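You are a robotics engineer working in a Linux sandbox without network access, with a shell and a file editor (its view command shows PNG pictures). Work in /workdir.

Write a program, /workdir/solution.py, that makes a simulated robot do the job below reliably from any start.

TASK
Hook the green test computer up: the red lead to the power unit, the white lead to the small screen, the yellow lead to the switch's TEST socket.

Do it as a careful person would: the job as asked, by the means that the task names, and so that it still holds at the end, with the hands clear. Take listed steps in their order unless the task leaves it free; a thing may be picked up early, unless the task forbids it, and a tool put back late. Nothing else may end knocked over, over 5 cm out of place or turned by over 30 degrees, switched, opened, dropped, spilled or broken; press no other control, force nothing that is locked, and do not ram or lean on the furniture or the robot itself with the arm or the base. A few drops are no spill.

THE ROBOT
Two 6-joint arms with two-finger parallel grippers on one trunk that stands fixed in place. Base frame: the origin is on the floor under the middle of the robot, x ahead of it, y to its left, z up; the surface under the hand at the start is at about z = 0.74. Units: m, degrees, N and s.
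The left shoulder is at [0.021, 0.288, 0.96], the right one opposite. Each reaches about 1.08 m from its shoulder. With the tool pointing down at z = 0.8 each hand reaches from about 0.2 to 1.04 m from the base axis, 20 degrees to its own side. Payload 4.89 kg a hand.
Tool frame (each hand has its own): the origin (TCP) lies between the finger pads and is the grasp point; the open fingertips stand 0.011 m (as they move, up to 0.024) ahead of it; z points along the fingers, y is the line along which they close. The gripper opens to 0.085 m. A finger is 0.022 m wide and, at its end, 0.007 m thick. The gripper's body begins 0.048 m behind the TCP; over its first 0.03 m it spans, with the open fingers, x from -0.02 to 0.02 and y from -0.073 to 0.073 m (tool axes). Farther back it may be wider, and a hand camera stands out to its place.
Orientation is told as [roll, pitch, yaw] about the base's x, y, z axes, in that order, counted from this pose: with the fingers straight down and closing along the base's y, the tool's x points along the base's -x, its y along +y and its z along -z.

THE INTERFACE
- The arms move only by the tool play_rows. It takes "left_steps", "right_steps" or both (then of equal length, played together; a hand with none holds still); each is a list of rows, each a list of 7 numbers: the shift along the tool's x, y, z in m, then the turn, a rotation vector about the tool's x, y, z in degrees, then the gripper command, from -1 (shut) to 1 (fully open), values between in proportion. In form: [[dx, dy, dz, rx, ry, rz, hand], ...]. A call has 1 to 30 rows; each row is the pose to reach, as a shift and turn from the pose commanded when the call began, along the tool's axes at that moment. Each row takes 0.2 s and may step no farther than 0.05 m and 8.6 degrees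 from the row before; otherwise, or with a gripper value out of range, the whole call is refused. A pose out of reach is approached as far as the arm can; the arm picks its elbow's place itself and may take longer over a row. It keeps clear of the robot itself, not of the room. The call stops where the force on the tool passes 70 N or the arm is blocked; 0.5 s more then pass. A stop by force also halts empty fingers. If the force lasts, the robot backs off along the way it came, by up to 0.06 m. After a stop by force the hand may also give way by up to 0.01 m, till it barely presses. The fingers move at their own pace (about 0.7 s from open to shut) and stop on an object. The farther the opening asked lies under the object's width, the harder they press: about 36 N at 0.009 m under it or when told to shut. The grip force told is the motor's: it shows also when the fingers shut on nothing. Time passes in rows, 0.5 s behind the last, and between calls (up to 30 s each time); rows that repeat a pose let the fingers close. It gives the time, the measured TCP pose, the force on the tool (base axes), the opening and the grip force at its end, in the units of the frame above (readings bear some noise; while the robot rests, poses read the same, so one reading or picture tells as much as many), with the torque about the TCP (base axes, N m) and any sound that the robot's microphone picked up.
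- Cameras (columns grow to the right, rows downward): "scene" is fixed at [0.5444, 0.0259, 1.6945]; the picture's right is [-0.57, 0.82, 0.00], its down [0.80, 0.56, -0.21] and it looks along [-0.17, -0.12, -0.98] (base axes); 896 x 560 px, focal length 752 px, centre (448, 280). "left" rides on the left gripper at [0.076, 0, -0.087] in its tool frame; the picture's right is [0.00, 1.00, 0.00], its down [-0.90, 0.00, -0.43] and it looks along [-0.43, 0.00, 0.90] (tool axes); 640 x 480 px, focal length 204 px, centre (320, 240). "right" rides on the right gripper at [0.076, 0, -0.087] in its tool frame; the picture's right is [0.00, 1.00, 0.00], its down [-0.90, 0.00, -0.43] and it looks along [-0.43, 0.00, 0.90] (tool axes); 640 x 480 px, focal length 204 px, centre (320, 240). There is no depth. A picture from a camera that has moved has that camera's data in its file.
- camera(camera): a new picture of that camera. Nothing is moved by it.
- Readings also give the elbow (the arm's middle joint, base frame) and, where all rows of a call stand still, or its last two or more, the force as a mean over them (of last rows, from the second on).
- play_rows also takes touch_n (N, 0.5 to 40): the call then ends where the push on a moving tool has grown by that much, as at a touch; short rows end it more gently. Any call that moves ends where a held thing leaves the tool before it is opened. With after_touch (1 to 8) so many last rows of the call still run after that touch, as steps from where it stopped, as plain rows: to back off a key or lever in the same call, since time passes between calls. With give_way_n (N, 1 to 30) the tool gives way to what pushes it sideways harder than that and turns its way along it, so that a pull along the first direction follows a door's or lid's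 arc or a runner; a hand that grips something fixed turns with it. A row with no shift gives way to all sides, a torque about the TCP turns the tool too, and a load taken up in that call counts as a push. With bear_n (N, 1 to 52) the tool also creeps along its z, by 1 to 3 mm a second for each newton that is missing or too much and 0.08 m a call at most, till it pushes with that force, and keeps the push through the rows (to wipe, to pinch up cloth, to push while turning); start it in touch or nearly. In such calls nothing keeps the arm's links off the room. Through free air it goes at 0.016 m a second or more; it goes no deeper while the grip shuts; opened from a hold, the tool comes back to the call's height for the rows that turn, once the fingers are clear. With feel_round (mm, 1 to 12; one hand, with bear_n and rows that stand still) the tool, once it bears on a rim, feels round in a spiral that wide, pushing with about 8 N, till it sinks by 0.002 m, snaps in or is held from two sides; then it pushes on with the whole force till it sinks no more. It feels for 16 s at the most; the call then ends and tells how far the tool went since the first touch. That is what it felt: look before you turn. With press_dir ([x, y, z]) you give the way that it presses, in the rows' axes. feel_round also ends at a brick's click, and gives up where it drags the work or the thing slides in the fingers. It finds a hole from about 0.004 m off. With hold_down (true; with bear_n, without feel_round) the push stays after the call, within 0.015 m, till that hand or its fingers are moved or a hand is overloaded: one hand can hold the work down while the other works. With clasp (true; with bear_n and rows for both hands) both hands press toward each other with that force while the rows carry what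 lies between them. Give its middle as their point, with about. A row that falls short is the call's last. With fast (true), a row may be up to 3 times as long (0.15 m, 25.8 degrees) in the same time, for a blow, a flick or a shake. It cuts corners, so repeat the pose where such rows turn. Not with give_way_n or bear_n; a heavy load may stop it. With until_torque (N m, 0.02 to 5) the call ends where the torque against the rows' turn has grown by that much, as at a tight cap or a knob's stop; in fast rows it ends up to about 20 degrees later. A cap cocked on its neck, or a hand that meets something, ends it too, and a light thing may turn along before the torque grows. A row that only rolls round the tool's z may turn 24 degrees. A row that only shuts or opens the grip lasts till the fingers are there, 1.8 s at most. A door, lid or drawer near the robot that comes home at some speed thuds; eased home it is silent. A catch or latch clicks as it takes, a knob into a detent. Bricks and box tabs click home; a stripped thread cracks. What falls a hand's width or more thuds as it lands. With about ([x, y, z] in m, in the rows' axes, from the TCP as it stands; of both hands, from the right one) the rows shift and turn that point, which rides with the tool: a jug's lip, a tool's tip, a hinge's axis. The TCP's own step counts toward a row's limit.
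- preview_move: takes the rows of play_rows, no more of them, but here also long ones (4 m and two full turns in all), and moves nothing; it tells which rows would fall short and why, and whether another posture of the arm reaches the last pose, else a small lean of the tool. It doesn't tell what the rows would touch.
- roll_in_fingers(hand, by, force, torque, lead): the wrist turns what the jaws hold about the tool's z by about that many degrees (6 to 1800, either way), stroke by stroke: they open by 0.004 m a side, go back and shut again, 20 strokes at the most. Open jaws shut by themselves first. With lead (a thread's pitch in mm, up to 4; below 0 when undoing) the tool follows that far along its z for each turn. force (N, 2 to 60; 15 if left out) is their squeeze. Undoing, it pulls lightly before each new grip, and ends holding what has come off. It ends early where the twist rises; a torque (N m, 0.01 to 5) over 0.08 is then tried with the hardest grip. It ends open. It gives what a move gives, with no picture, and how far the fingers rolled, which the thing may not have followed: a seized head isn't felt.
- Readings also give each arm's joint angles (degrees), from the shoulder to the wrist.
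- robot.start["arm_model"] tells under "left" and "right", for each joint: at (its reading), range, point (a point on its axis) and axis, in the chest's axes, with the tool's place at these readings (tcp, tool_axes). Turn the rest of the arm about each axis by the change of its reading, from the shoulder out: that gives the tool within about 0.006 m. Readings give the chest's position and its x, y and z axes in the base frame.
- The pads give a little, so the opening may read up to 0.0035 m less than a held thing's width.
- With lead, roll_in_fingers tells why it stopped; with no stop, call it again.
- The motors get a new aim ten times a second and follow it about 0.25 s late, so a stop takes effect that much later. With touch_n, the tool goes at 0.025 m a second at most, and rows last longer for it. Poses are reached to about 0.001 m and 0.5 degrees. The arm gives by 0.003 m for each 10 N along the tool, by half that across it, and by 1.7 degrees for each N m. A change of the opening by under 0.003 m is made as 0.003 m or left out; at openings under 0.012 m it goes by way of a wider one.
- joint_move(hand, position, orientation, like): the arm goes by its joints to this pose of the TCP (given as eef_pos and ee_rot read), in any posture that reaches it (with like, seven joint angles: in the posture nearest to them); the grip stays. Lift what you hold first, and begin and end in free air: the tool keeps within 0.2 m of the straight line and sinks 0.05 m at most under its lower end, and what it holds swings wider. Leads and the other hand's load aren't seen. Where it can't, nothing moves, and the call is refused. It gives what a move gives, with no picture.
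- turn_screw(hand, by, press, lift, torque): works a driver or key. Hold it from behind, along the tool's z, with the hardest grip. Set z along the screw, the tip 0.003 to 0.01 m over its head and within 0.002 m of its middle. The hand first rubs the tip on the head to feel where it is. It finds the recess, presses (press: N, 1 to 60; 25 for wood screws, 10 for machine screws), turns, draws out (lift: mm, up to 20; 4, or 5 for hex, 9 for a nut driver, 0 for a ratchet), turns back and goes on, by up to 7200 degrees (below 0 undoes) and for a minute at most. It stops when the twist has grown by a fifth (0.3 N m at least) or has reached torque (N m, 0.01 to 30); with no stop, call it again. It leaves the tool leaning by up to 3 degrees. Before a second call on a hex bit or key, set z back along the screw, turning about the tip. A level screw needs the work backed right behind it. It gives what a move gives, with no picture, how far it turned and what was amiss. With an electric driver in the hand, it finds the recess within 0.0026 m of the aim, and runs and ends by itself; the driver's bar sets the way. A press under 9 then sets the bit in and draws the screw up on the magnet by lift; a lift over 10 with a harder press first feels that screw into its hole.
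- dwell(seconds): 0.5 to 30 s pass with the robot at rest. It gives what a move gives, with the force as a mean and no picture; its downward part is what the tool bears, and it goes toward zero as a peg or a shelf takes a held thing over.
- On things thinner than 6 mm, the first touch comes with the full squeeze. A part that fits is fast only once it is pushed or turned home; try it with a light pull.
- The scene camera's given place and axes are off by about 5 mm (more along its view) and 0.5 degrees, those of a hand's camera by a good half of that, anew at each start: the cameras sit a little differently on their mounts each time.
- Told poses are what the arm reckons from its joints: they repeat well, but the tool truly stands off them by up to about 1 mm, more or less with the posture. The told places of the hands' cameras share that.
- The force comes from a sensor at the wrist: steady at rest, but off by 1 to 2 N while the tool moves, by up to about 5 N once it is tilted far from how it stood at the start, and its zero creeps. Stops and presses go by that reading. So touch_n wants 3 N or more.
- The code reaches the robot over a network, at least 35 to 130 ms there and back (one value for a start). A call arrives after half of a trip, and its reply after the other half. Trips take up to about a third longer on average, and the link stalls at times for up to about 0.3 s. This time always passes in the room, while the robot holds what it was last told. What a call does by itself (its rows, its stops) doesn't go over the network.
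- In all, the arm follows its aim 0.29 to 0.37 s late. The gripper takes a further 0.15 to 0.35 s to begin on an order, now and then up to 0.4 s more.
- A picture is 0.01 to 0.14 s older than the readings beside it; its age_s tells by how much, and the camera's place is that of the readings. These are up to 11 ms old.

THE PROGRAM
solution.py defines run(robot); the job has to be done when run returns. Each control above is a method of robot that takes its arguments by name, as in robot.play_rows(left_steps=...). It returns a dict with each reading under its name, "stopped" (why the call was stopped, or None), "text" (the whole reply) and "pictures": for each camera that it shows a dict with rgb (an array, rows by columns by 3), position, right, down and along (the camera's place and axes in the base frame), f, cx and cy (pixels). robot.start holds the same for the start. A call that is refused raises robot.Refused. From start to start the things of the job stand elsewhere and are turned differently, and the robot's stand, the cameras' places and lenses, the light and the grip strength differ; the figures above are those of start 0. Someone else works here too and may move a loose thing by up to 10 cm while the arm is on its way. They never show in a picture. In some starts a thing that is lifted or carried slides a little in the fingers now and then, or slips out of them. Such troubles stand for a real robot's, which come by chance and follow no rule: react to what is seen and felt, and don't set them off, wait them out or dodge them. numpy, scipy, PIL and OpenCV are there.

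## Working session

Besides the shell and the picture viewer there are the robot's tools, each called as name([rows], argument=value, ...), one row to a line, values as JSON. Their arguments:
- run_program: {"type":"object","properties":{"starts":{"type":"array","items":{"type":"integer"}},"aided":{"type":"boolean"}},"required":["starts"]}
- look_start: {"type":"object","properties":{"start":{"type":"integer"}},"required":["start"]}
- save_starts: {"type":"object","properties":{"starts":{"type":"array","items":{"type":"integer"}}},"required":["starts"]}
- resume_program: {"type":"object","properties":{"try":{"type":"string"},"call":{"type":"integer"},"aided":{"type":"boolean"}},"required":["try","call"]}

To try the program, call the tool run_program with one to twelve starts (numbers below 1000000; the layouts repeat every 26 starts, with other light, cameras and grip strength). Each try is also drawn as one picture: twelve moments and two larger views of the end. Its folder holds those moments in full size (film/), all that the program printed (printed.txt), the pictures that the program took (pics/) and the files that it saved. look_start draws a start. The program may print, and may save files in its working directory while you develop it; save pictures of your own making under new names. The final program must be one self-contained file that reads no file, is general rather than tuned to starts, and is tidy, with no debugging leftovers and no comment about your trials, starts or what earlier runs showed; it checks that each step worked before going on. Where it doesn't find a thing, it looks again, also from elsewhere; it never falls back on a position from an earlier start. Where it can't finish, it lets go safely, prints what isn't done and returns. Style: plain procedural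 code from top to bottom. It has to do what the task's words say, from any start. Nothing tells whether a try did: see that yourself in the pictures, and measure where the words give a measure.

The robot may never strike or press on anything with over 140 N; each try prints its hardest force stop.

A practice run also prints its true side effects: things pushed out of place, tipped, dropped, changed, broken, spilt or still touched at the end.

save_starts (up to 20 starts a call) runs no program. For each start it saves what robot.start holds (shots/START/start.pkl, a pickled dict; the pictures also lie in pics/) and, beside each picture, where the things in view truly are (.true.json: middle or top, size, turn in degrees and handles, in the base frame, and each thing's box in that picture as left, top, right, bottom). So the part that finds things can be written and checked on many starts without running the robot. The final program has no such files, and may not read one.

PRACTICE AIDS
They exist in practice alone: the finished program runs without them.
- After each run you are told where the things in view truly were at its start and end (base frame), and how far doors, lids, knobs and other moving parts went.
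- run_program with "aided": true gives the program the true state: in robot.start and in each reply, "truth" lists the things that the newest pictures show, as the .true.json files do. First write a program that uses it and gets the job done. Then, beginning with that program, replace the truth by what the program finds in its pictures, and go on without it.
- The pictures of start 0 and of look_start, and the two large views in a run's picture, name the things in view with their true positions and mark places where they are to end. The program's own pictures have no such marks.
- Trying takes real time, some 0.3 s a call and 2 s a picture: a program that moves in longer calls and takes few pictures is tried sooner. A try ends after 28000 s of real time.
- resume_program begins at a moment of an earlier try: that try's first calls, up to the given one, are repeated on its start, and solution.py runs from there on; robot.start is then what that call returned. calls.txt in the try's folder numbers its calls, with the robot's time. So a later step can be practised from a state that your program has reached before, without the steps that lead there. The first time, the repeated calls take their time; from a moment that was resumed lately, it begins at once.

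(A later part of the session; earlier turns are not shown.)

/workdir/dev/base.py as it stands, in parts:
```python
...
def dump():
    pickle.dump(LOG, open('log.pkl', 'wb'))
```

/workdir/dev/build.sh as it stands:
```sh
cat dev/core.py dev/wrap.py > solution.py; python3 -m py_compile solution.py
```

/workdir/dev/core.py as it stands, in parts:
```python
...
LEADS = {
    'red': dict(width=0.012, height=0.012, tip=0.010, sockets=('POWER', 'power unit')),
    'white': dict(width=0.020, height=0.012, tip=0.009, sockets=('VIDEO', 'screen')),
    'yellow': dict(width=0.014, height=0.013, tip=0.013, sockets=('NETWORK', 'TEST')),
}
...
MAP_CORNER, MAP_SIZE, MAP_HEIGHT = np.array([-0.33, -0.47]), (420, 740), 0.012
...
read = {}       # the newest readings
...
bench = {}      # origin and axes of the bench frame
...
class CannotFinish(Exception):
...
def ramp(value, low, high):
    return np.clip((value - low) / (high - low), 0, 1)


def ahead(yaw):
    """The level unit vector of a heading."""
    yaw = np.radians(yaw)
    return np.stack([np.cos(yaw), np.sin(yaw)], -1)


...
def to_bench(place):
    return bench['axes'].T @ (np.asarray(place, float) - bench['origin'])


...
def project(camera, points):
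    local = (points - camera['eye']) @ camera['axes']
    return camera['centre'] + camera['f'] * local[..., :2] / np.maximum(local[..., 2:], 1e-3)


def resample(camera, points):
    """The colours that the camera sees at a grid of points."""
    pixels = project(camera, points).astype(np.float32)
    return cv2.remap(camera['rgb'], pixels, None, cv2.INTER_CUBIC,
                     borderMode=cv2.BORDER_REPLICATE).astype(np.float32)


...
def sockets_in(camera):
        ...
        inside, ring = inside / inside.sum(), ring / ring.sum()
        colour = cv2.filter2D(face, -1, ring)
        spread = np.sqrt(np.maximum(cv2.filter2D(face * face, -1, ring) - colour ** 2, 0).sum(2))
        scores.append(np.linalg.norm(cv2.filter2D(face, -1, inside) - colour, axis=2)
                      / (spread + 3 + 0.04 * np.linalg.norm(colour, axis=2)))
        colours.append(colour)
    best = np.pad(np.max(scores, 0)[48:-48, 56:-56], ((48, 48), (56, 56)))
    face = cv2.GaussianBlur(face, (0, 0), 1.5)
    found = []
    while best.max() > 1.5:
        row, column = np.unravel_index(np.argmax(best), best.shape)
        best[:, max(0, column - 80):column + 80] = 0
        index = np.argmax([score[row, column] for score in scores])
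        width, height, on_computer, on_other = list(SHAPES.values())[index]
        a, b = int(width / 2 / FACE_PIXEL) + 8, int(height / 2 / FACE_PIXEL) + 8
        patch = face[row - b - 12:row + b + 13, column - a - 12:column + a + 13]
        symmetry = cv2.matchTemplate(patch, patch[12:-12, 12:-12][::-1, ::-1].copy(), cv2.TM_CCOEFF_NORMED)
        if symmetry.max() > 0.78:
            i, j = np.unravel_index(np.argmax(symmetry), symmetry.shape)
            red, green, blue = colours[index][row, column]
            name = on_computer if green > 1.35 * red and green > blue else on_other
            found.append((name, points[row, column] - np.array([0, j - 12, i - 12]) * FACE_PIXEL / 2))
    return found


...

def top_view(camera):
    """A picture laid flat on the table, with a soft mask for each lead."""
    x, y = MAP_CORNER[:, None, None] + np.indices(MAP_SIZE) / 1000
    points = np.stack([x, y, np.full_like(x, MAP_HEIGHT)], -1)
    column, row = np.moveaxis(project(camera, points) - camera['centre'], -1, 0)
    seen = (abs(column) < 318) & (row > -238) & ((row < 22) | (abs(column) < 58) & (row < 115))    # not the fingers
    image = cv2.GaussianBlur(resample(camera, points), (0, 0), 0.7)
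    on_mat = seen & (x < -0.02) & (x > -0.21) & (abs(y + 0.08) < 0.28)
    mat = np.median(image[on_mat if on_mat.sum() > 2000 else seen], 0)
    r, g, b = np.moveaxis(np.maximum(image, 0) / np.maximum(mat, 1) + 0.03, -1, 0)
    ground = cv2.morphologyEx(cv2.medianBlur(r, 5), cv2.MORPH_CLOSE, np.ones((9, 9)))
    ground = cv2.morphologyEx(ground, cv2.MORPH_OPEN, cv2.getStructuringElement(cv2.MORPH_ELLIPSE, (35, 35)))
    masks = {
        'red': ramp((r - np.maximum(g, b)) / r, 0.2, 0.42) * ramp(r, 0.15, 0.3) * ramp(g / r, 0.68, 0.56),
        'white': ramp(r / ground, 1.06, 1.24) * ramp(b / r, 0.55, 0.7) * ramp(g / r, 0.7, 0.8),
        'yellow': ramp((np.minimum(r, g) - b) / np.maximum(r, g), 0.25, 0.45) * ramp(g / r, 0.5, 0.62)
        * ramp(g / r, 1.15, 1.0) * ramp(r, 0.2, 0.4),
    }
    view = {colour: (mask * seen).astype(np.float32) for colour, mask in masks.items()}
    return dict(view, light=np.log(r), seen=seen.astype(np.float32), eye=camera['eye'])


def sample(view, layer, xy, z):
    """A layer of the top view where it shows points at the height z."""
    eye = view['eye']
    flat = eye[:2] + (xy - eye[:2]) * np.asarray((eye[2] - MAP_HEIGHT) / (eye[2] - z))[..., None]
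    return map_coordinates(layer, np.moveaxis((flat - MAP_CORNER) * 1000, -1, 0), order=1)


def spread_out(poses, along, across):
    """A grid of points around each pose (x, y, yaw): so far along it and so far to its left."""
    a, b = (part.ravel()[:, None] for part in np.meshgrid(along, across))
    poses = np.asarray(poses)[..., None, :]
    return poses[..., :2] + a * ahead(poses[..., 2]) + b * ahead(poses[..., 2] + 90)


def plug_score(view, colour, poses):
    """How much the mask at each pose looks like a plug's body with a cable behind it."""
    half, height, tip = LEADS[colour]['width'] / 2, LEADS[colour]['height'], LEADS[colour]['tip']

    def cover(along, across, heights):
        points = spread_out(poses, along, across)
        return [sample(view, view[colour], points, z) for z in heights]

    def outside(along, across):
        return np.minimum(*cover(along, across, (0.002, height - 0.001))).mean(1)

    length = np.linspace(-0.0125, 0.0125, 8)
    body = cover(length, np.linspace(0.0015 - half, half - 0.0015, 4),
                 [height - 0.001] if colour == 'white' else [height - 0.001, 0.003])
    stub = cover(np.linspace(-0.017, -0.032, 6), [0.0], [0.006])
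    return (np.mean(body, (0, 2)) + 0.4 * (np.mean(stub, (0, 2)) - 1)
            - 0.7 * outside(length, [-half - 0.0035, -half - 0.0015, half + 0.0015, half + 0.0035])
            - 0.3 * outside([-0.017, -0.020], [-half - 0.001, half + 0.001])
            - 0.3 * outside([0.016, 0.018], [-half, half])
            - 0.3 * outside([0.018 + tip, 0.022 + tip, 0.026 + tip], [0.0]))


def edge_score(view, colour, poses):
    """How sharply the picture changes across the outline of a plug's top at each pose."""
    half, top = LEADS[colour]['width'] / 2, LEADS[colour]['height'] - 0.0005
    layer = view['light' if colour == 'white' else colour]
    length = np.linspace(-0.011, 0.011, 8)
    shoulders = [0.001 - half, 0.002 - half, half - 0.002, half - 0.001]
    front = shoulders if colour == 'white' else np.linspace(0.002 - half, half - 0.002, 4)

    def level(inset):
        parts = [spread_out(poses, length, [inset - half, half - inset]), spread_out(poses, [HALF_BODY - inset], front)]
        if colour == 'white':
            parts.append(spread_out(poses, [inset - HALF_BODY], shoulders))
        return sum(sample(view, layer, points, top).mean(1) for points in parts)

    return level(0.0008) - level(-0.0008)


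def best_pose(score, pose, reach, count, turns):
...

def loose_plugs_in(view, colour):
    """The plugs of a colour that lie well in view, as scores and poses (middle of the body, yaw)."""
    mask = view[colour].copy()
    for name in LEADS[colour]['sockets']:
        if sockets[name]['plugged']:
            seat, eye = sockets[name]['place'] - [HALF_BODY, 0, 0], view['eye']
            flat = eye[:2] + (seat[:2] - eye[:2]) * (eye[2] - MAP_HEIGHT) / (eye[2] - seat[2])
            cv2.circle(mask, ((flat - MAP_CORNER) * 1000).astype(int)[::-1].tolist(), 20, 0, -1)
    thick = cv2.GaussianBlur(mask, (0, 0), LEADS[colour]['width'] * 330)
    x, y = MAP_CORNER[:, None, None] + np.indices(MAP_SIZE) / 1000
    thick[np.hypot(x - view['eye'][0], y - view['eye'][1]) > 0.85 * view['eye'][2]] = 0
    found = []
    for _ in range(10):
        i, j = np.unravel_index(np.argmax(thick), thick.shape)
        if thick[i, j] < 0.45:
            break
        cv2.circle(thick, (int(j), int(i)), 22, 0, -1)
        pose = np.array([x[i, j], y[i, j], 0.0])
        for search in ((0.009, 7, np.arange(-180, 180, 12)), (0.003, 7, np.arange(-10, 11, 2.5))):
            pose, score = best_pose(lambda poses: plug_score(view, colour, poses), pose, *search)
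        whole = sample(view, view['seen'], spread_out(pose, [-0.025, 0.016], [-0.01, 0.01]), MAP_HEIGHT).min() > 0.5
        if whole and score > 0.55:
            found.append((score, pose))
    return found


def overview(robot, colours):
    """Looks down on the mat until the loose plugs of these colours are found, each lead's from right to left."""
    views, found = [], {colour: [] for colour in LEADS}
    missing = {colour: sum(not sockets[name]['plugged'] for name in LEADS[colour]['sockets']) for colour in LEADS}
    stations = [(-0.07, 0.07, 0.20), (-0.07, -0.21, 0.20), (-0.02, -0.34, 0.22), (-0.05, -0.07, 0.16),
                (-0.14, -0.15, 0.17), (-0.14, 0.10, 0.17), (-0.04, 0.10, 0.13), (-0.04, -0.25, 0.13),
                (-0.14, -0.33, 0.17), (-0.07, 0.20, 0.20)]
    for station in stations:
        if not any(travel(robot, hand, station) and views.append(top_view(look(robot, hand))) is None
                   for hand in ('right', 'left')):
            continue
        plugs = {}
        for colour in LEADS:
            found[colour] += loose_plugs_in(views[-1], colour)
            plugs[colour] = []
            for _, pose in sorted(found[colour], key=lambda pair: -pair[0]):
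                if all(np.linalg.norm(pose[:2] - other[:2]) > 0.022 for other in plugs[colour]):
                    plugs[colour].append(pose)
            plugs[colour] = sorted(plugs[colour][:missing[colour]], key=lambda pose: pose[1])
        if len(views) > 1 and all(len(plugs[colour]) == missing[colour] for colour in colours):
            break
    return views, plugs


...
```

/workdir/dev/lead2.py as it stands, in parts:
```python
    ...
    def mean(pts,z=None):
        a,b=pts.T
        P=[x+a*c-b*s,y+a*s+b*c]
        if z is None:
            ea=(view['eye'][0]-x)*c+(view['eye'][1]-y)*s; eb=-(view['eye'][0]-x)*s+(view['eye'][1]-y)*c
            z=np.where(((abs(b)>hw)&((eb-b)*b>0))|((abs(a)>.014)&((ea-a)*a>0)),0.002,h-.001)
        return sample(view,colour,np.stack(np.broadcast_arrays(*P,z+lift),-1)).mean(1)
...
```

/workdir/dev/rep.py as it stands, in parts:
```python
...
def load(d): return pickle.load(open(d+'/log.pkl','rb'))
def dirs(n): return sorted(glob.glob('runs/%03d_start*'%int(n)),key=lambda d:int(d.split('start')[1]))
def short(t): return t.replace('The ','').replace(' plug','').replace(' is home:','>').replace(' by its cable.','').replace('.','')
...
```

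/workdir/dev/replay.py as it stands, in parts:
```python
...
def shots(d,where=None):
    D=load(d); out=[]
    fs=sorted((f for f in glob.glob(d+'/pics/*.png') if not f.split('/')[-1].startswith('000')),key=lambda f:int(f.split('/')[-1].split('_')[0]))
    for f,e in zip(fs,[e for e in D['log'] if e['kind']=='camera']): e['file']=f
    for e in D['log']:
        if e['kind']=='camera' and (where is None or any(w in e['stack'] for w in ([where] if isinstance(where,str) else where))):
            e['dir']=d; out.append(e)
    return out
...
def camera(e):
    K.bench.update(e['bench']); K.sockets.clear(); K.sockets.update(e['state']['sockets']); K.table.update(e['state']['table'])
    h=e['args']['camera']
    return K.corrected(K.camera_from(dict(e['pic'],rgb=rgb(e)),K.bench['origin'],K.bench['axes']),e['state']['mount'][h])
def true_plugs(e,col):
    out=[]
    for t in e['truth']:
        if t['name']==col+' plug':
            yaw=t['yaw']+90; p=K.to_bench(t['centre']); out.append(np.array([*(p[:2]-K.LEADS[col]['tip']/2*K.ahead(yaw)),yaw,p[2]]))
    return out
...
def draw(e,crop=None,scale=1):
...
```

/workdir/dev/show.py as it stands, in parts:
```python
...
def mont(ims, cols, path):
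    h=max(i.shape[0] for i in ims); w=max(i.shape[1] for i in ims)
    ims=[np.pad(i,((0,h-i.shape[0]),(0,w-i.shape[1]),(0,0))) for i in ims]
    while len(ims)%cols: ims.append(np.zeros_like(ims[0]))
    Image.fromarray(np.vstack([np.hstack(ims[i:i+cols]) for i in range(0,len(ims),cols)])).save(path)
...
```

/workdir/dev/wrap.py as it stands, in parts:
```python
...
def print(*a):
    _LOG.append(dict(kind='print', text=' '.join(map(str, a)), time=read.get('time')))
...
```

View /workdir/tmp/a.png

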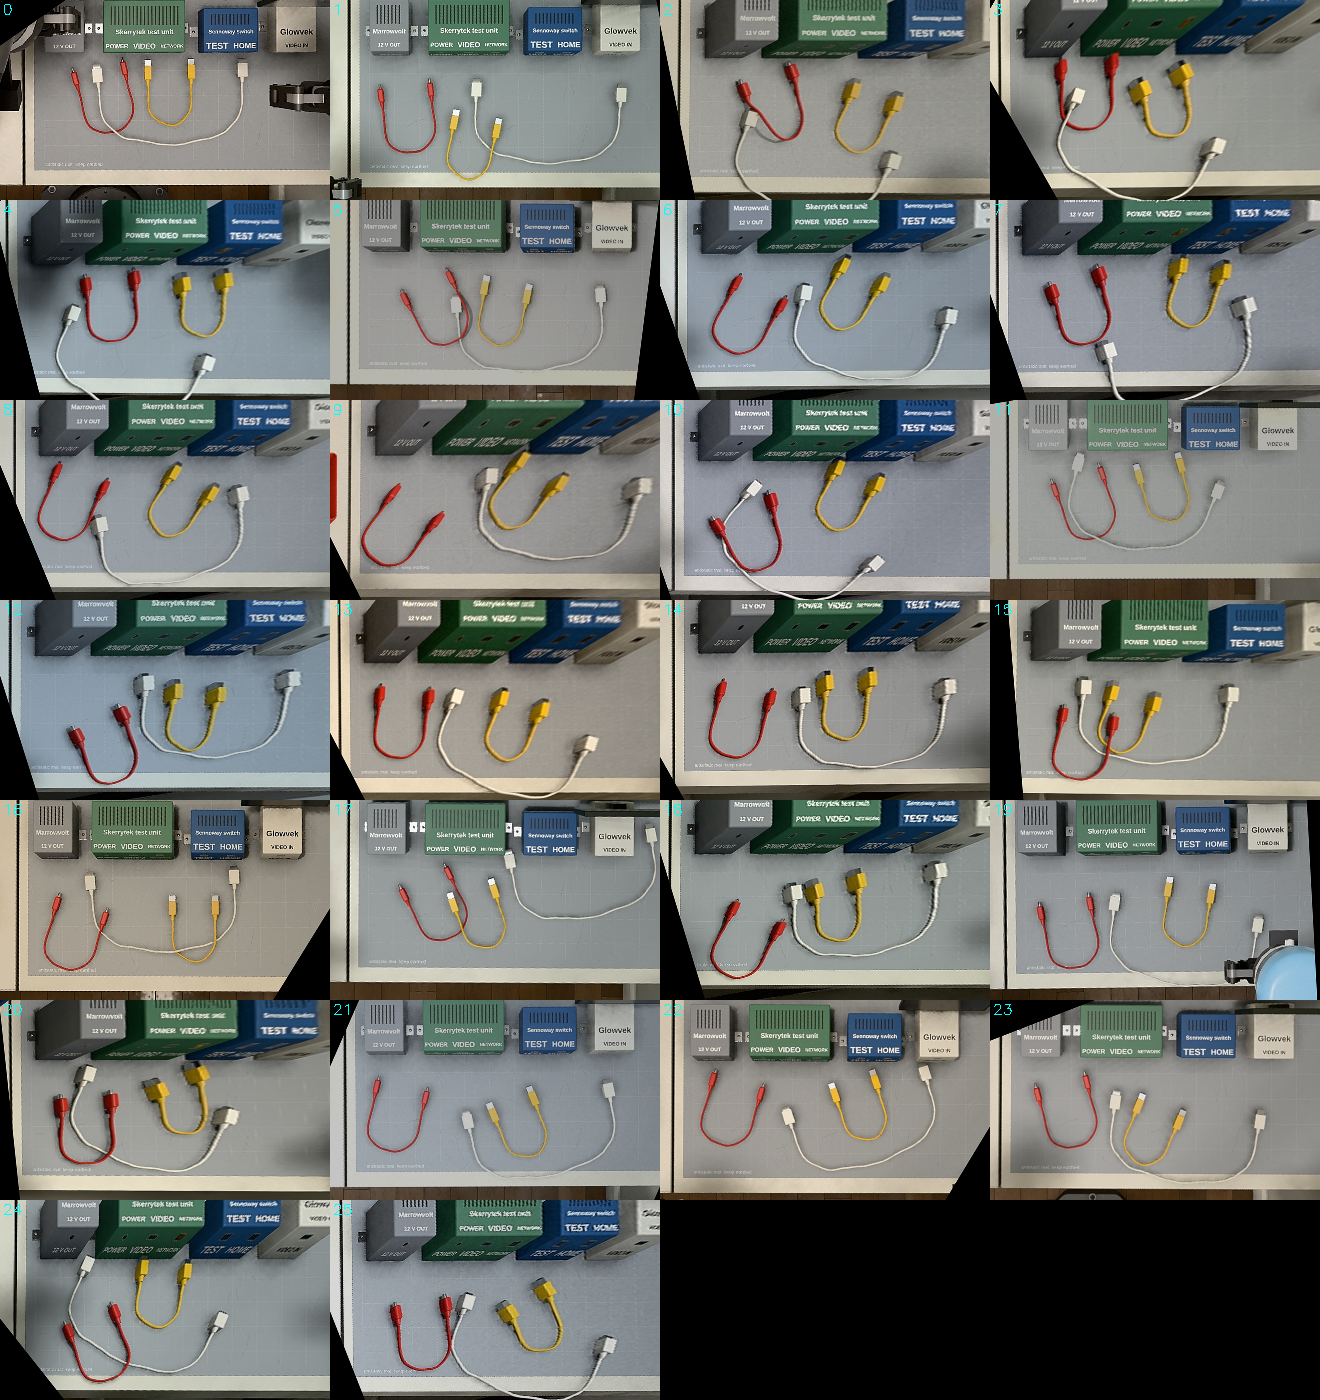

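```bash
cd /workdir && cat > dev/t.py <<'E'
import sys; sys.path.insert(0,'dev')
from replay import *
# grips used for insertions
for d in dirs(9):
    D=load(d); L=D['log']; out=[]
    if not D['sockets']: continue
    K.bench.update(D['bench'])
    for i,e in enumerate(L):
        if e['kind']=='camera' and e['stack'][-2:]==['pick_up','look']:
            h=e['args']['camera']; z=K.to_bench(e['read'][h+'_eef_pos'])[2]-D['table'][h]-K.TIP_SHUT
            nxt=next(x['text'] for x in L[i:] if x['kind']=='print')
            out.append('%.1f %s'%(z*1000,short(nxt)))
    print(d,out)
e=shots('runs/009_start0','overview')[0]; print(e['truth'])
E
python3 dev/t.py
```

```text
runs/009_start0 ['0.9 red> power unit', '1.4 red> POWER', '0.3 Laying the yellow aside', '0.9 Laying the yellow aside', '1.2 Laying the yellow aside', '0.7 Laying the yellow aside']
runs/009_start1 ['1.1 red> POWER', '0.4 red> power unit', '0.8 Laying the yellow aside', '0.7 white> screen', '0.8 white> VIDEO', '0.5 yellow> NETWORK']
runs/009_start3 ['5.5 red> power unit', '1.0 red> POWER', '0.7 Laying the yellow aside', '1.1 Laying the yellow aside', '1.7 Laying the yellow aside']
runs/009_start10 ['4.4 red> power unit', '0.9 red> POWER', '0.9 Laying the yellow aside', '0.8 Laying the yellow aside', '0.8 Laying the yellow aside', '0.9 Laying the yellow aside']
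runs/009_start17 ['4.3 Laying the yellow aside']
runs/009_start18 ['0.4 red> power unit', '0.9 red> POWER', '1.3 Laying the yellow aside', '0.7 Laying the yellow aside', '1.1 Laying the yellow aside']
runs/009_start24 ['0.9 red> power unit', '1.3 red> POWER', '1.0 Laying the yellow aside', '0.9 Laying the yellow aside', '0.3 Laying the yellow aside', '1.0 Laying the yellow aside', '0.6 white> VIDEO']
[{'name': 'red lead', 'centre': [0.446, 0.004, 0.743], 'corners': [[0.513, -0.031, 0.746], [0.493, 0.066, 0.746], [0.413, 0.037, 0.742], [0.427, -0.035, 0.742]], 'top_z': 0.746}, {'name': 'red plug', 'centre': [0.519, 0.073, 0.746], 'size': [0.012, 0.012, 0.038], 'yaw': -75.0, 'tilt': 90, 'foot_top_z': [0.74, 0.752]}, {'name': 'red plug', 'centre': [0.539, -0.025, 0.746], 'size': [0.012, 0.012, 0.038], 'yaw': -77.0, 'tilt': 90, 'foot_top_z': [0.74, 0.752]}, {'name': 'white lead', 'centre': [0.421, -0.122, 0.743], 'corners': [[0.509, -0.261, 0.746], [0.499, 0.025, 0.746], [0.418, 0.003, 0.746], [0.426, -0.247, 0.742]], 'top_z': 0.746}, {'name': 'white plug', 'centre': [0.525, 0.028, 0.746], 'size': [0.02, 0.012, 0.037], 'yaw': -85.0, 'tilt': 90, 'foot_top_z': [0.74, 0.752]}, {'name': 'white plug', 'centre': [0.535, -0.261, 0.746], 'size': [0.02, 0.012, 0.037], 'yaw': -89.0, 'tilt': 90, 'foot_top_z': [0.74, 0.752]}, {'name': 'yellow lead', 'centre': [0.456, -0.117, 0.743], 'corners': [[0.506, -0.16, 0.746], [0.504, -0.074, 0.746], [0.436, -0.086, 0.742], [0.43, -0.143, 0.742]], 'top_z': 0.746}, {'name': 'yellow plug', 'centre': [0.533, -0.073, 0.746], 'size': [0.014, 0.013, 0.041], 'yaw': -89.0, 'tilt': 90, 'foot_top_z': [0.74, 0.753]}, {'name': 'yellow plug', 'centre': [0.534, -0.159, 0.746], 'size': [0.014, 0.013, 0.041], 'yaw': -89.0, 'tilt': 90, 'foot_top_z': [0.74, 0.753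]}]
```

```bash
cd /workdir && python3 - <<'E'
s=open('dev/core.py').read()
a=s.index("def top_view(camera):"); b=s.index("def sample(view")
s=s[:a]+'''def top_view(camera):
    """A picture laid flat on the table, with a soft mask for each lead."""
    x, y = MAP_CORNER[:, None, None] + np.indices(MAP_SIZE) / 1000
    points = np.stack([x, y, np.full_like(x, MAP_HEIGHT)], -1)
    column, row = np.moveaxis(project(camera, points) - camera['centre'], -1, 0)
    seen = (abs(column) < 318) & (row > -238) & ((row < 22) | (abs(column) < 58) & (row < 115))    # not the fingers
    image = cv2.GaussianBlur(resample(camera, points), (0, 0), 0.7)
    on_mat = seen & (x < -0.02) & (x > -0.21) & (abs(y + 0.08) < 0.28)
    mat = np.median(image[on_mat if on_mat.sum() > 2000 else seen], 0)
    r, g, b = np.moveaxis(np.maximum(image, 0) / np.maximum(mat, 1) + 0.03, -1, 0)
    # White is what is lighter than the ground around it; broad patches and long bands count as ground.
    filled = cv2.morphologyEx(cv2.medianBlur(r, 5), cv2.MORPH_CLOSE, np.ones((9, 9)))
    ground = np.max([cv2.morphologyEx(filled, cv2.MORPH_OPEN, shape) for shape in (
        cv2.getStructuringElement(cv2.MORPH_ELLIPSE, (35, 35)), np.ones((15, 71)), np.ones((71, 15)))], 0)
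    masks = {
        'red': ramp((r - np.maximum(g, b)) / r, 0.2, 0.42) * ramp(r, 0.15, 0.3) * ramp(g / r, 0.68, 0.56),
        'white': ramp(r / ground, 1.06, 1.24) * ramp(b / r, 0.55, 0.7) * ramp(g / r, 0.7, 0.8)
        * ramp(r, 0.45, 0.6) * (x < -0.002),
        'yellow': ramp((np.minimum(r, g) - b) / np.maximum(r, g), 0.25, 0.45) * ramp(g / r, 0.5, 0.62)
        * ramp(g / r, 1.15, 1.0) * ramp(r, 0.25, 0.45),
    }
    view = {colour: (mask * seen).astype(np.float32) for colour, mask in masks.items()}
    return dict(view, light=np.log(r), seen=seen.astype(np.float32), eye=camera['eye'])


'''+s[b:]
s=s.replace('''    stub = cover(np.linspace(-0.017, -0.032, 6), [0.0], [0.006])
    return (np.mean(body, (0, 2)) + 0.4 * (np.mean(stub, (0, 2)) - 1)
            - 0.7 * outside(length, [-half - 0.0035, -half - 0.0015, half + 0.0015, half + 0.0035])
            - 0.3 * outside([-0.017, -0.020], [-half - 0.001, half + 0.001])
''','''    stub = cover(np.linspace(-0.019, -0.034, 6), [0.0], [0.006])
    return (np.mean(body, (0, 2)) + 0.5 * (np.mean(stub, (0, 2)) - 1)
            - 0.7 * outside(length, [-half - 0.0035, -half - 0.0015, half + 0.0015, half + 0.0035])
            - 0.5 * outside([-0.018, -0.021, -0.024], [-0.0075, 0.0075])
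''')
s=s.replace('''        if whole and score > 0.55:
            found.append((score, pose))
    return found
''','''        if whole and score > 0.45:
            found.append((score, pose))
    return best_apart(found)
''')
s=s.replace('''def loose_plugs_in(view''','''def best_apart(found):
    """Of scored poses, those with no better one close by, the best first."""
    kept = []
    for score, pose in sorted(found, key=lambda pair: -pair[0]):
        if all(np.linalg.norm(pose[:2] - other[:2]) > 0.028 for _, other in kept):
            kept.append((score, pose))
    return kept


def loose_plugs_in(view''')
open('dev/core.py','w').write(s)
E
cat > dev/ev.py <<'E'
import sys; sys.path.insert(0,'dev')
from replay import *
from multiprocessing import Pool
def one(e):
    cam=camera(e); V=K.top_view(cam); out=[]
    for col in K.LEADS:
        T=[t for t in true_plugs(e,col) if t[3]<0.022]; F=K.loose_plugs_in(V,col); used=set()
        for t in T:
            vis=np.linalg.norm(t[:2]-V['eye'][:2])<0.8*V['eye'][2] and K.sample(V,V['seen'],K.spread_out(t[:3],[-.027,.018],[-.012,.012]),.012).min()>.5
            m=[i for i,(s,p) in enumerate(F) if np.linalg.norm(p[:2]-t[:2])<.012 and abs((p[2]-t[2]+180)%360-180)<25]
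            if m:
                used.add(m[0]); s,p=F[m[0]]
                q=K.exact_pose(V,col,p) if hasattr(K,'exact_pose') else p
                d=q[:2]-t[:2]
                out.append(dict(k='hit',col=col,s=s,t=t,p=q,err=(d@K.ahead(t[2])*1000,d@K.ahead(t[2]+90)*1000,(q[2]-t[2]+180)%360-180),off=np.linalg.norm(t[:2]-V['eye'][:2])/V['eye'][2]))
            elif vis: out.append(dict(k='miss',col=col,s=K.best_pose(lambda P:K.plug_score(V,col,P),t[:3].copy(),.002,5,np.arange(-4,5,2.))[1],t=t,p=t))
        out+=[dict(k='false',col=col,s=s,p=p) for i,(s,p) in enumerate(F) if i not in used]
    for o in out: o.update(dir=e['dir'],n=e['n'],close='close_look' in e['stack'])
    return out
if __name__=='__main__':
    E=[e for n in sys.argv[2:] for d in dirs(n) for e in shots(d,['overview','close_look'])][::int(sys.argv[1])]
    with Pool(2) as P: R=sum(P.map(one,E,8),[])
    pickle.dump(R,open('tmp/ev.pkl','wb'))
    for col in K.LEADS:
        for k in ('hit','miss','false'):
            s=np.array([r['s'] for r in R if r['col']==col and r['k']==k])
            print(col,k,len(s),np.percentile(s,[0,2,10,50,90,100]) if len(s) else '')
        er=np.array([r['err'] for r in R if r['col']==col and r['k']=='hit' and r['close'] and r['off']<.55])
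        print('   close err mean',er.mean(0),'sd',er.std(0),'max',abs(er).max(0),len(er))
E
python3 - <<'E'
s=open('/workdir/dev/core.py').read()
s=s.replace('''def best_apart(found):''','''def exact_pose(view, colour, pose):
    for search in ((0.005, 11, np.arange(-4, 5, 2.0)), (0.001, 9, np.arange(-2, 2.1, 0.5))):
        pose, _ = best_pose(lambda poses: edge_score(view, colour, poses), pose, *search)
    return pose


def best_apart(found):''')
open('/workdir/dev/core.py','w').write(s)
E
time python3 dev/ev.py 1 9
```

```text
red hit 169 [0.81 0.84 0.89 0.96 0.98 0.99]
red miss 0 
red false 327 [0.45 0.45 0.47 0.54 0.6  0.79]
   close err mean [-0.55 -0.75  1.62] sd [0.5  0.9  2.15] max [2.03 2.36 5.  ] 34
white hit 430 [0.51 0.7  0.86 0.99 1.   1.  ]
white miss 32 [-0.5  -0.5  -0.5   0.    0.29  0.58]
white false 41 [0.45 0.46 0.47 0.61 0.97 0.99]
   close err mean [0.08 0.32 0.78] sd [1.08 0.47 1.61] max [5.14 1.54 4.5 ] 27
yellow hit 724 [0.56 0.67 0.85 0.95 0.98 1.  ]
yellow miss 0 
yellow false 199 [0.45 0.45 0.47 0.49 0.54 0.75]
   close err mean [-0.3  -0.06  0.06] sd [0.72 1.18 1.27] max [2.45 3.52 3.5 ] 80
real	1m23.417s
user	2m41.866s
sys	0m2.033s
```

```bash
cd /workdir && cat > dev/evs.py <<'E'
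import sys; sys.path.insert(0,'dev')
from replay import *
np.set_printoptions(precision=3)
R=pickle.load(open('tmp/ev.pkl','rb'))
def show(sel,scale=2,r=.04,cols=8,path='tmp/a.png'):
    ims=[]; C={}
    for o in sel:
        if o['dir'] not in C: C[o['dir']]={e['n']:e for e in shots(o['dir'])}
        a,V,F=draw(C[o['dir']][o['n']],(o['p'][0],o['p'][1],r),scale)
        cv2.putText(a[1],'%s %.2f'%(o['k'],o['s']),(2,a[1].shape[0]-4),0,.45,(0,255,255)); ims+=a
    mont(ims,cols,path)
def uniq(sel):
    out=[]
    for o in sel:
        if not any(o['dir']==q['dir'] and o['col']==q['col'] and np.linalg.norm(o['p'][:2]-q['p'][:2])<.01 for q in out): out.append(o)
    return out
if __name__=='__main__':
    sel=uniq(sorted([o for o in R if o['k']=='false' and o['s']>.6],key=lambda o:-o['s']))[:14]+uniq([o for o in R if o['k']=='miss'])[:8]+uniq(sorted([o for o in R if o['k']=='hit' and o['s']<.72],key=lambda o:o['s']))[:6]
    for o in sel: print(o['dir'][-7:],o['n'],o['col'],o['k'],round(o['s'],2),o['p'])
    show(sel)
E
python3 dev/evs.py
```

```text
_start1 504 white false 0.99 [-0.122  0.016 12.   ]
_start1 445 white false 0.91 [-0.121 -0.016  7.5  ]
_start1 430 white false 0.9 [-0.101 -0.024  0.   ]
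start17 118 red false 0.79 [-0.098  0.    24.   ]
_start0 160 red false 0.78 [  -0.05     0.029 -151.   ]
_start3 123 red false 0.77 [  -0.041    0.025 -175.   ]
start17 97 red false 0.76 [  -0.063    0.026 -158.5  ]
_start1 347 yellow false 0.75 [ -0.161  -0.181 122.5  ]
start17 301 yellow false 0.73 [ -0.114  -0.05  170.5  ]
start10 114 red false 0.7 [  -0.133    0.035 -146.5  ]
_start3 197 red false 0.69 [  -0.122    0.011 -144.   ]
start17 153 red false 0.69 [  -0.144   -0.035 -144.   ]
start24 335 yellow false 0.68 [-0.082 -0.044  2.5  ]
_start1 504 white false 0.68 [ -0.308  -0.089 172.5  ]
_start0 202 white miss 0.58 [-0.029  0.096 -6.     0.006]
_start0 238 white miss 0.43 [-0.034 -0.198 -1.     0.006]
_start1 409 white miss 0.02 [ -0.093  -0.024 182.      0.006]
_start1 445 white miss 0.14 [ -0.112  -0.013 188.      0.006]
_start1 463 white miss -0.24 [ -0.105   0.017 201.      0.006]
_start1 481 white miss 0.07 [ -0.111   0.025 192.      0.006]
start10 247 white miss 0.37 [ -0.214  -0.154 -10.      0.006]
start17 57 white miss -0.5 [ 0.039 -0.372 11.     0.006]
_start3 77 white hit 0.51 [ -0.093   0.101 -19.   ]
_start3 100 white hit 0.52 [ -0.123   0.09  -21.5  ]
_start1 297 white hit 0.55 [-0.088 -0.304 -3.5  ]
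start18 198 yellow hit 0.56 [ -0.131  -0.151 -27.   ]
start10 350 white hit 0.57 [-0.214 -0.154 -9.5  ]
start18 251 yellow hit 0.59 [-0.151 -0.143 -0.5  ]
```

View /workdir/tmp/a.png

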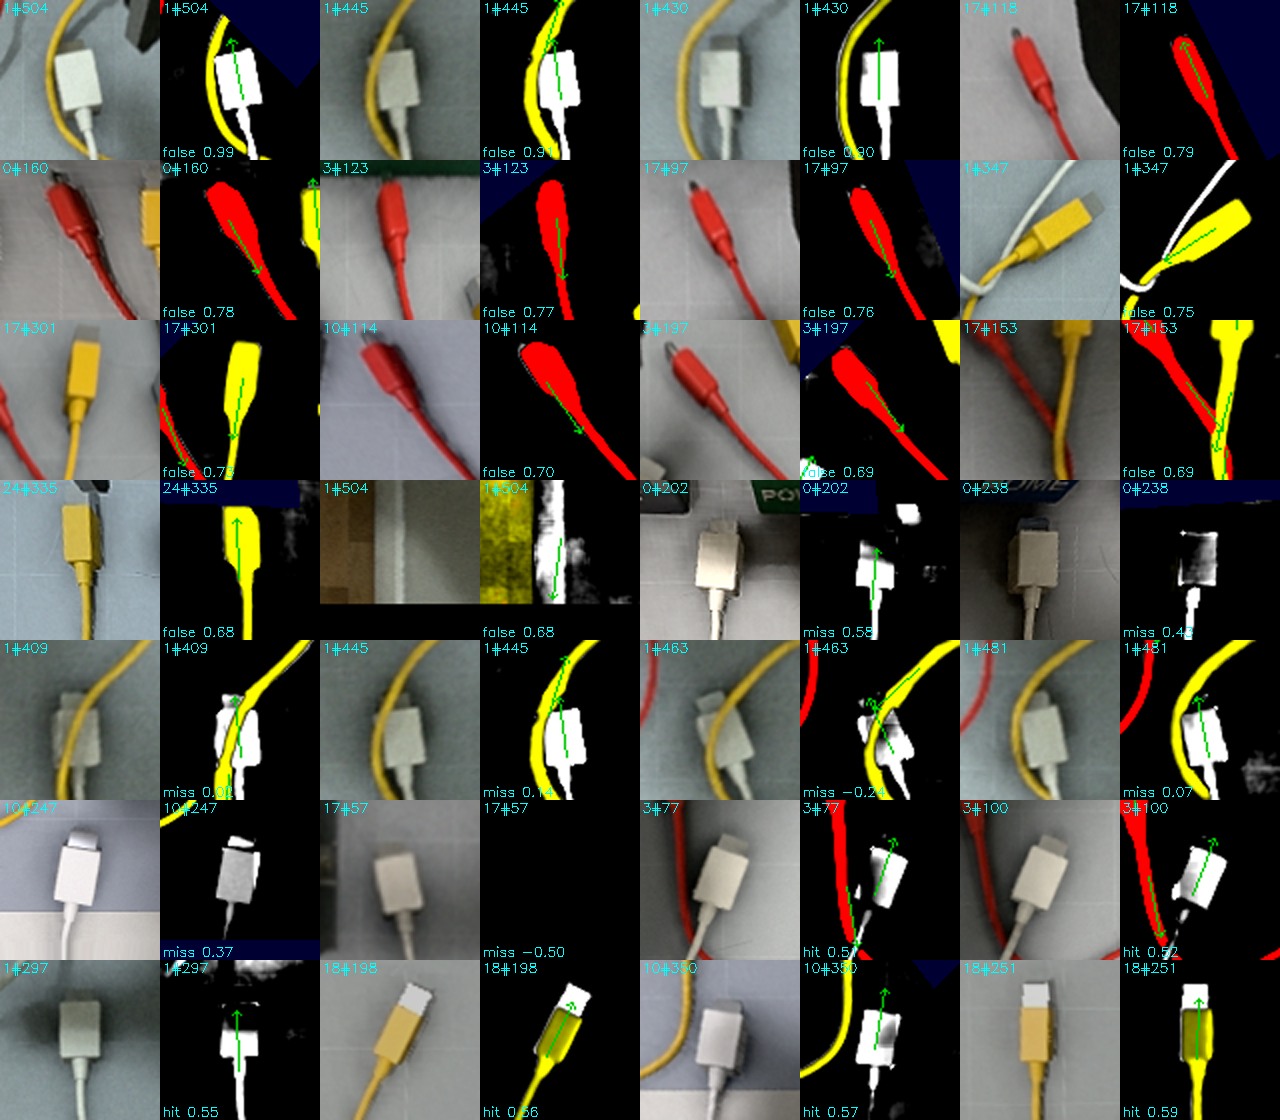

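```bash
cd /workdir && python3 - <<'E'
s=open('dev/core.py').read()
s=s.replace('''ramp(g / r, 0.7, 0.8)
        * ramp(r, 0.45, 0.6) * (x < -0.002),
        'yellow': ramp((np.minimum(r, g) - b) / np.maximum(r, g), 0.25, 0.45) * ramp(g / r, 0.5, 0.62)
        * ramp(g / r, 1.15, 1.0) * ramp(r, 0.25, 0.45),''','''ramp(g / r, 0.7, 0.8) * (x < -0.002),
        'yellow': ramp(b / g, 0.75, 0.55) * ramp(g / r, 0.5, 0.62) * ramp(g / r, 1.15, 1.0) * ramp(r, 0.25, 0.45),''')
a=s.index("def plug_score("); b=s.index("def edge_score")
s=s[:a]+'''def colour_score(view, colour, poses):
    """How much the mask at each pose looks like a plug's body with a cable behind it."""
    half, height, tip = LEADS[colour]['width'] / 2, LEADS[colour]['height'], LEADS[colour]['tip']

    def cover(along, across, heights):
        points = spread_out(poses, along, across)
        return [sample(view, view[colour], points, z) for z in heights]

    def outside(along, across):
        return np.minimum(*cover(along, across, (0.002, height - 0.001))).mean(1)

    length = np.linspace(-0.0125, 0.0125, 6)
    body = cover(length, [0.0015 - half, 0, half - 0.0015], [height - 0.001, 0.003])
    stub = cover(np.linspace(-0.019, -0.034, 6), [0.0], [0.006])
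    return (np.mean(body, (0, 2)) + 0.5 * (np.mean(stub, (0, 2)) - 1)
            - 0.7 * outside(length, [-half - 0.0035, -half - 0.0015, half + 0.0015, half + 0.0035])
            - 0.5 * outside([-0.018, -0.021, -0.024], [-0.0075, 0.0075])
            - 0.3 * outside([0.016, 0.018], [-half, half])
            - 0.3 * outside([0.018 + tip, 0.022 + tip, 0.026 + tip], [0.0]))


def white_score(view, poses):
    """How much the picture at each pose looks like a light oblong with a light cable behind it."""
    def light(along, across, z=0.012):
        return sample(view, view['light'], spread_out(poses, along, across), z)

    def lighter(inside, outside):
        return ramp(inside - outside, 0.0, 0.12).mean(1)

    length, shoulders, stub = np.linspace(-0.011, 0.011, 6), [-0.007, 0.007], [-0.020, -0.023, -0.026, -0.029]
    left, right = (lighter(light(length, [0.008 * side]), light(length, [0.012 * side])) for side in (1, -1))
    rear = lighter(light([-0.012], shoulders), light([-0.016], shoulders))
    front = lighter(light([0.012], shoulders), np.min([light([d], shoulders) for d in (0.016, 0.021, 0.027)], 0))
    cable = lighter(light(stub, [0.0], 0.007), np.maximum(light(stub, [-0.0055], 0.007), light(stub, [0.0055], 0.007)))
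    top = spread_out(poses, length, [-0.006, 0.0, 0.006])
    coloured = sample(view, view['red'] + view['yellow'], top, 0.012).mean(1)
    uneven = np.abs(np.diff(light(length, [-0.006, 0.0, 0.006]).reshape(-1, 3, 6), axis=1)).mean((1, 2))
    return 0.3 * (left + right + cable) + 0.2 * (rear + front) - 0.3 - coloured - uneven


def plug_score(view, colour, poses):
    return white_score(view, poses) if colour == 'white' else colour_score(view, colour, poses)


'''+s[b:]
a=s.index("    found = []\n    for _ in range(10):"); b=s.index("def overview(")
s=s[:a]+'''    found = []
    for _ in range(12):
        i, j = np.unravel_index(np.argmax(thick), thick.shape)
        if thick[i, j] < (0.2 if colour == 'white' else 0.5):
            break
        pose = np.array([x[i, j], y[i, j], 0.0])
        for search in ((0.0125, 11, np.arange(-180, 180, 10)), (0.002, 5, np.arange(-7.5, 8, 2.5))):
            pose, score = best_pose(lambda poses: plug_score(view, colour, poses), pose, *search)
        thick[np.hypot(x - x[i, j], y - y[i, j]) < 0.018] = 0
        whole = sample(view, view['seen'], spread_out(pose, [-0.025, 0.016], [-0.01, 0.01]), MAP_HEIGHT).min() > 0.5
        if whole and score > 0.45:
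            found.append((score, pose))
    return best_apart(found)


'''+s[b:]
s=s.replace("> 0.028 for _, other in kept","> 0.03 for _, other in kept")
open('dev/core.py','w').write(s)
s=open('dev/ev.py').read()
s=s.replace("abs((p[2]-t[2]+180)%360-180)<25]","abs((p[2]-t[2]+180)%360-180)<25]\n            if abs((t[2]+180)%360-180)>150: used|={i for i,(s,p) in enumerate(F) if np.linalg.norm(p[:2]-t[:2])<.015}; continue")
s=s.replace("            if m:","            if t[0]>-.012 and not m: continue\n            if m:")
open('dev/ev.py','w').write(s)
E
time python3 dev/ev.py 2 9; python3 dev/evs.py
```

```text
red hit 88 [0.83 0.85 0.88 0.94 0.97 1.  ]
red miss 0 
red false 90 [0.45 0.45 0.47 0.52 0.55 0.63]
   close err mean [-0.67 -0.53  1.05] sd [0.49 0.97 2.76] max [1.97 2.36 4.5 ] 11
white hit 214 [0.9  0.96 0.98 0.99 1.   1.  ]
white miss 1 [0.95 0.95 0.95 0.95 0.95 0.95]
white false 267 [0.45 0.45 0.46 0.52 0.67 0.91]
   close err mean [0.19 0.25 0.88] sd [0.46 0.38 1.19] max [1.03 0.88 3.  ] 20
yellow hit 376 [0.69 0.78 0.86 0.96 0.99 1.  ]
yellow miss 0 
yellow false 78 [0.45 0.45 0.47 0.53 0.62 0.64]
   close err mean [-0.18 -0.07  0.35] sd [0.64 1.12 1.32] max [1.95 2.64 6.  ] 51
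_start3 208 white false 0.91 [ -0.241  -0.019 100.   ]
start17 215 white false 0.91 [  -0.242   -0.011 -102.5  ]
_start3 246 white false 0.85 [-0.255  0.032 75.   ]
_start0 263 white false 0.78 [  0.004  -0.101 170.   ]
start18 301 white false 0.76 [ -0.225  -0.101 110.   ]
_start1 391 white false 0.75 [  -0.174   -0.119 -110.   ]
start17 256 white false 0.74 [ -0.246  -0.022 105.   ]
start10 311 white false 0.74 [ -0.004  -0.092 175.   ]
_start1 347 white false 0.73 [ -0.257  -0.015 -80.   ]
start24 126 white false 0.73 [ -0.309   0.145 177.5  ]
start24 285 white false 0.71 [-0.008 -0.099 80.   ]
_start1 164 white false 0.7 [  -0.193   -0.069 -102.5  ]
_start3 216 white false 0.7 [ -0.25   -0.033 112.5  ]
_start3 88 white false 0.68 [ -0.246  -0.152 165.   ]
start24 310 white miss 0.95 [ -0.132  -0.165 -23.      0.006]
start17 113 yellow hit 0.69 [-0.131 -0.066 32.   ]
_start0 263 yellow hit 0.72 [-0.043 -0.022 15.   ]
real	1m23.971s
user	2m42.832s
sys	0m1.738s
```

View /workdir/tmp/a.png

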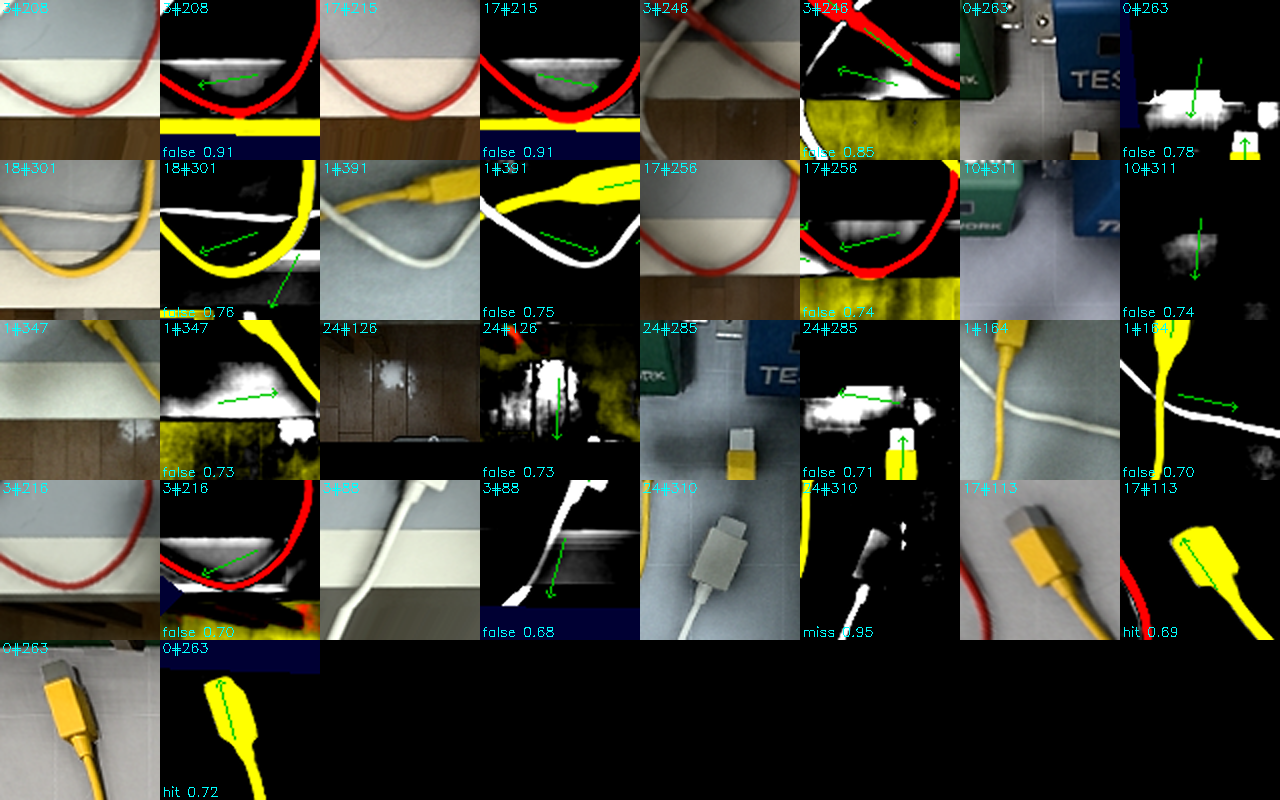

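```bash
cd /workdir && cat > dev/story.py <<'E'
import sys; sys.path.insert(0,'dev')
from replay import *
def flat(e,res=.0015):
    cam=camera(e); x,y=np.meshgrid(np.arange(.03,-.29,-res),np.arange(.24,-.40,-res),indexing='ij')
    P=np.stack([x,y,np.full_like(x,.008)],-1); im=K.resample(cam,P); q=K.project(cam,P)-cam['centre']
    w=np.where((abs(q[...,0])<318)&(q[...,1]>-238)&((q[...,1]<22)|(abs(q[...,0])<58)&(q[...,1]<115)),1,.01)/(np.hypot(x-cam['eye'][0],y-cam['eye'][1])+.05)
    return np.clip(im*140/np.median(im[(w>1)&(x<0)&(x>-.23)]),0,255),w
def story(d):
    D=load(d); S={e['n']:e for e in shots(d,'overview')}; ims=[]; cur=[]; said=[]
    def flush():
        if not cur: return
        A=[flat(e) for e in cur[:2]]; k=np.argmax([w for _,w in A],0); im=np.take_along_axis(np.array([a for a,_ in A]),k[None,...,None],0)[0].astype(np.uint8).copy()
        cv2.putText(im,'%s#%d %s'%(d.split('start')[1],cur[0]['n'],'; '.join(said)[:50]),(2,im.shape[0]-5),0,.42,(0,255,255)); ims.append(im); cur.clear(); said.clear()
    for e in D['log']:
        if e['kind']=='print': said.append(short(e['text']))
        elif e['kind']=='camera' and 'overview' in e['stack']:
            if said or (cur and prev): flush()
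            cur.append(S[e['n']]); prev=False
        elif e['kind']=='camera': prev=True
    flush(); return ims
if __name__=='__main__':
    ims=[]
    for a in sys.argv[2:]:
        s,_,r=a.partition(':'); I=story('runs/%03d_start%s'%(int(sys.argv[1]),s))
        ims+=[I[i] for i in eval(r) if -len(I)<=i<len(I)] if r else I
    mont(ims,3,'tmp/a.png')
E
python3 dev/story.py 9 1:'range(0,15)' 10:'range(0,6)'
```

```text
(no output)
```

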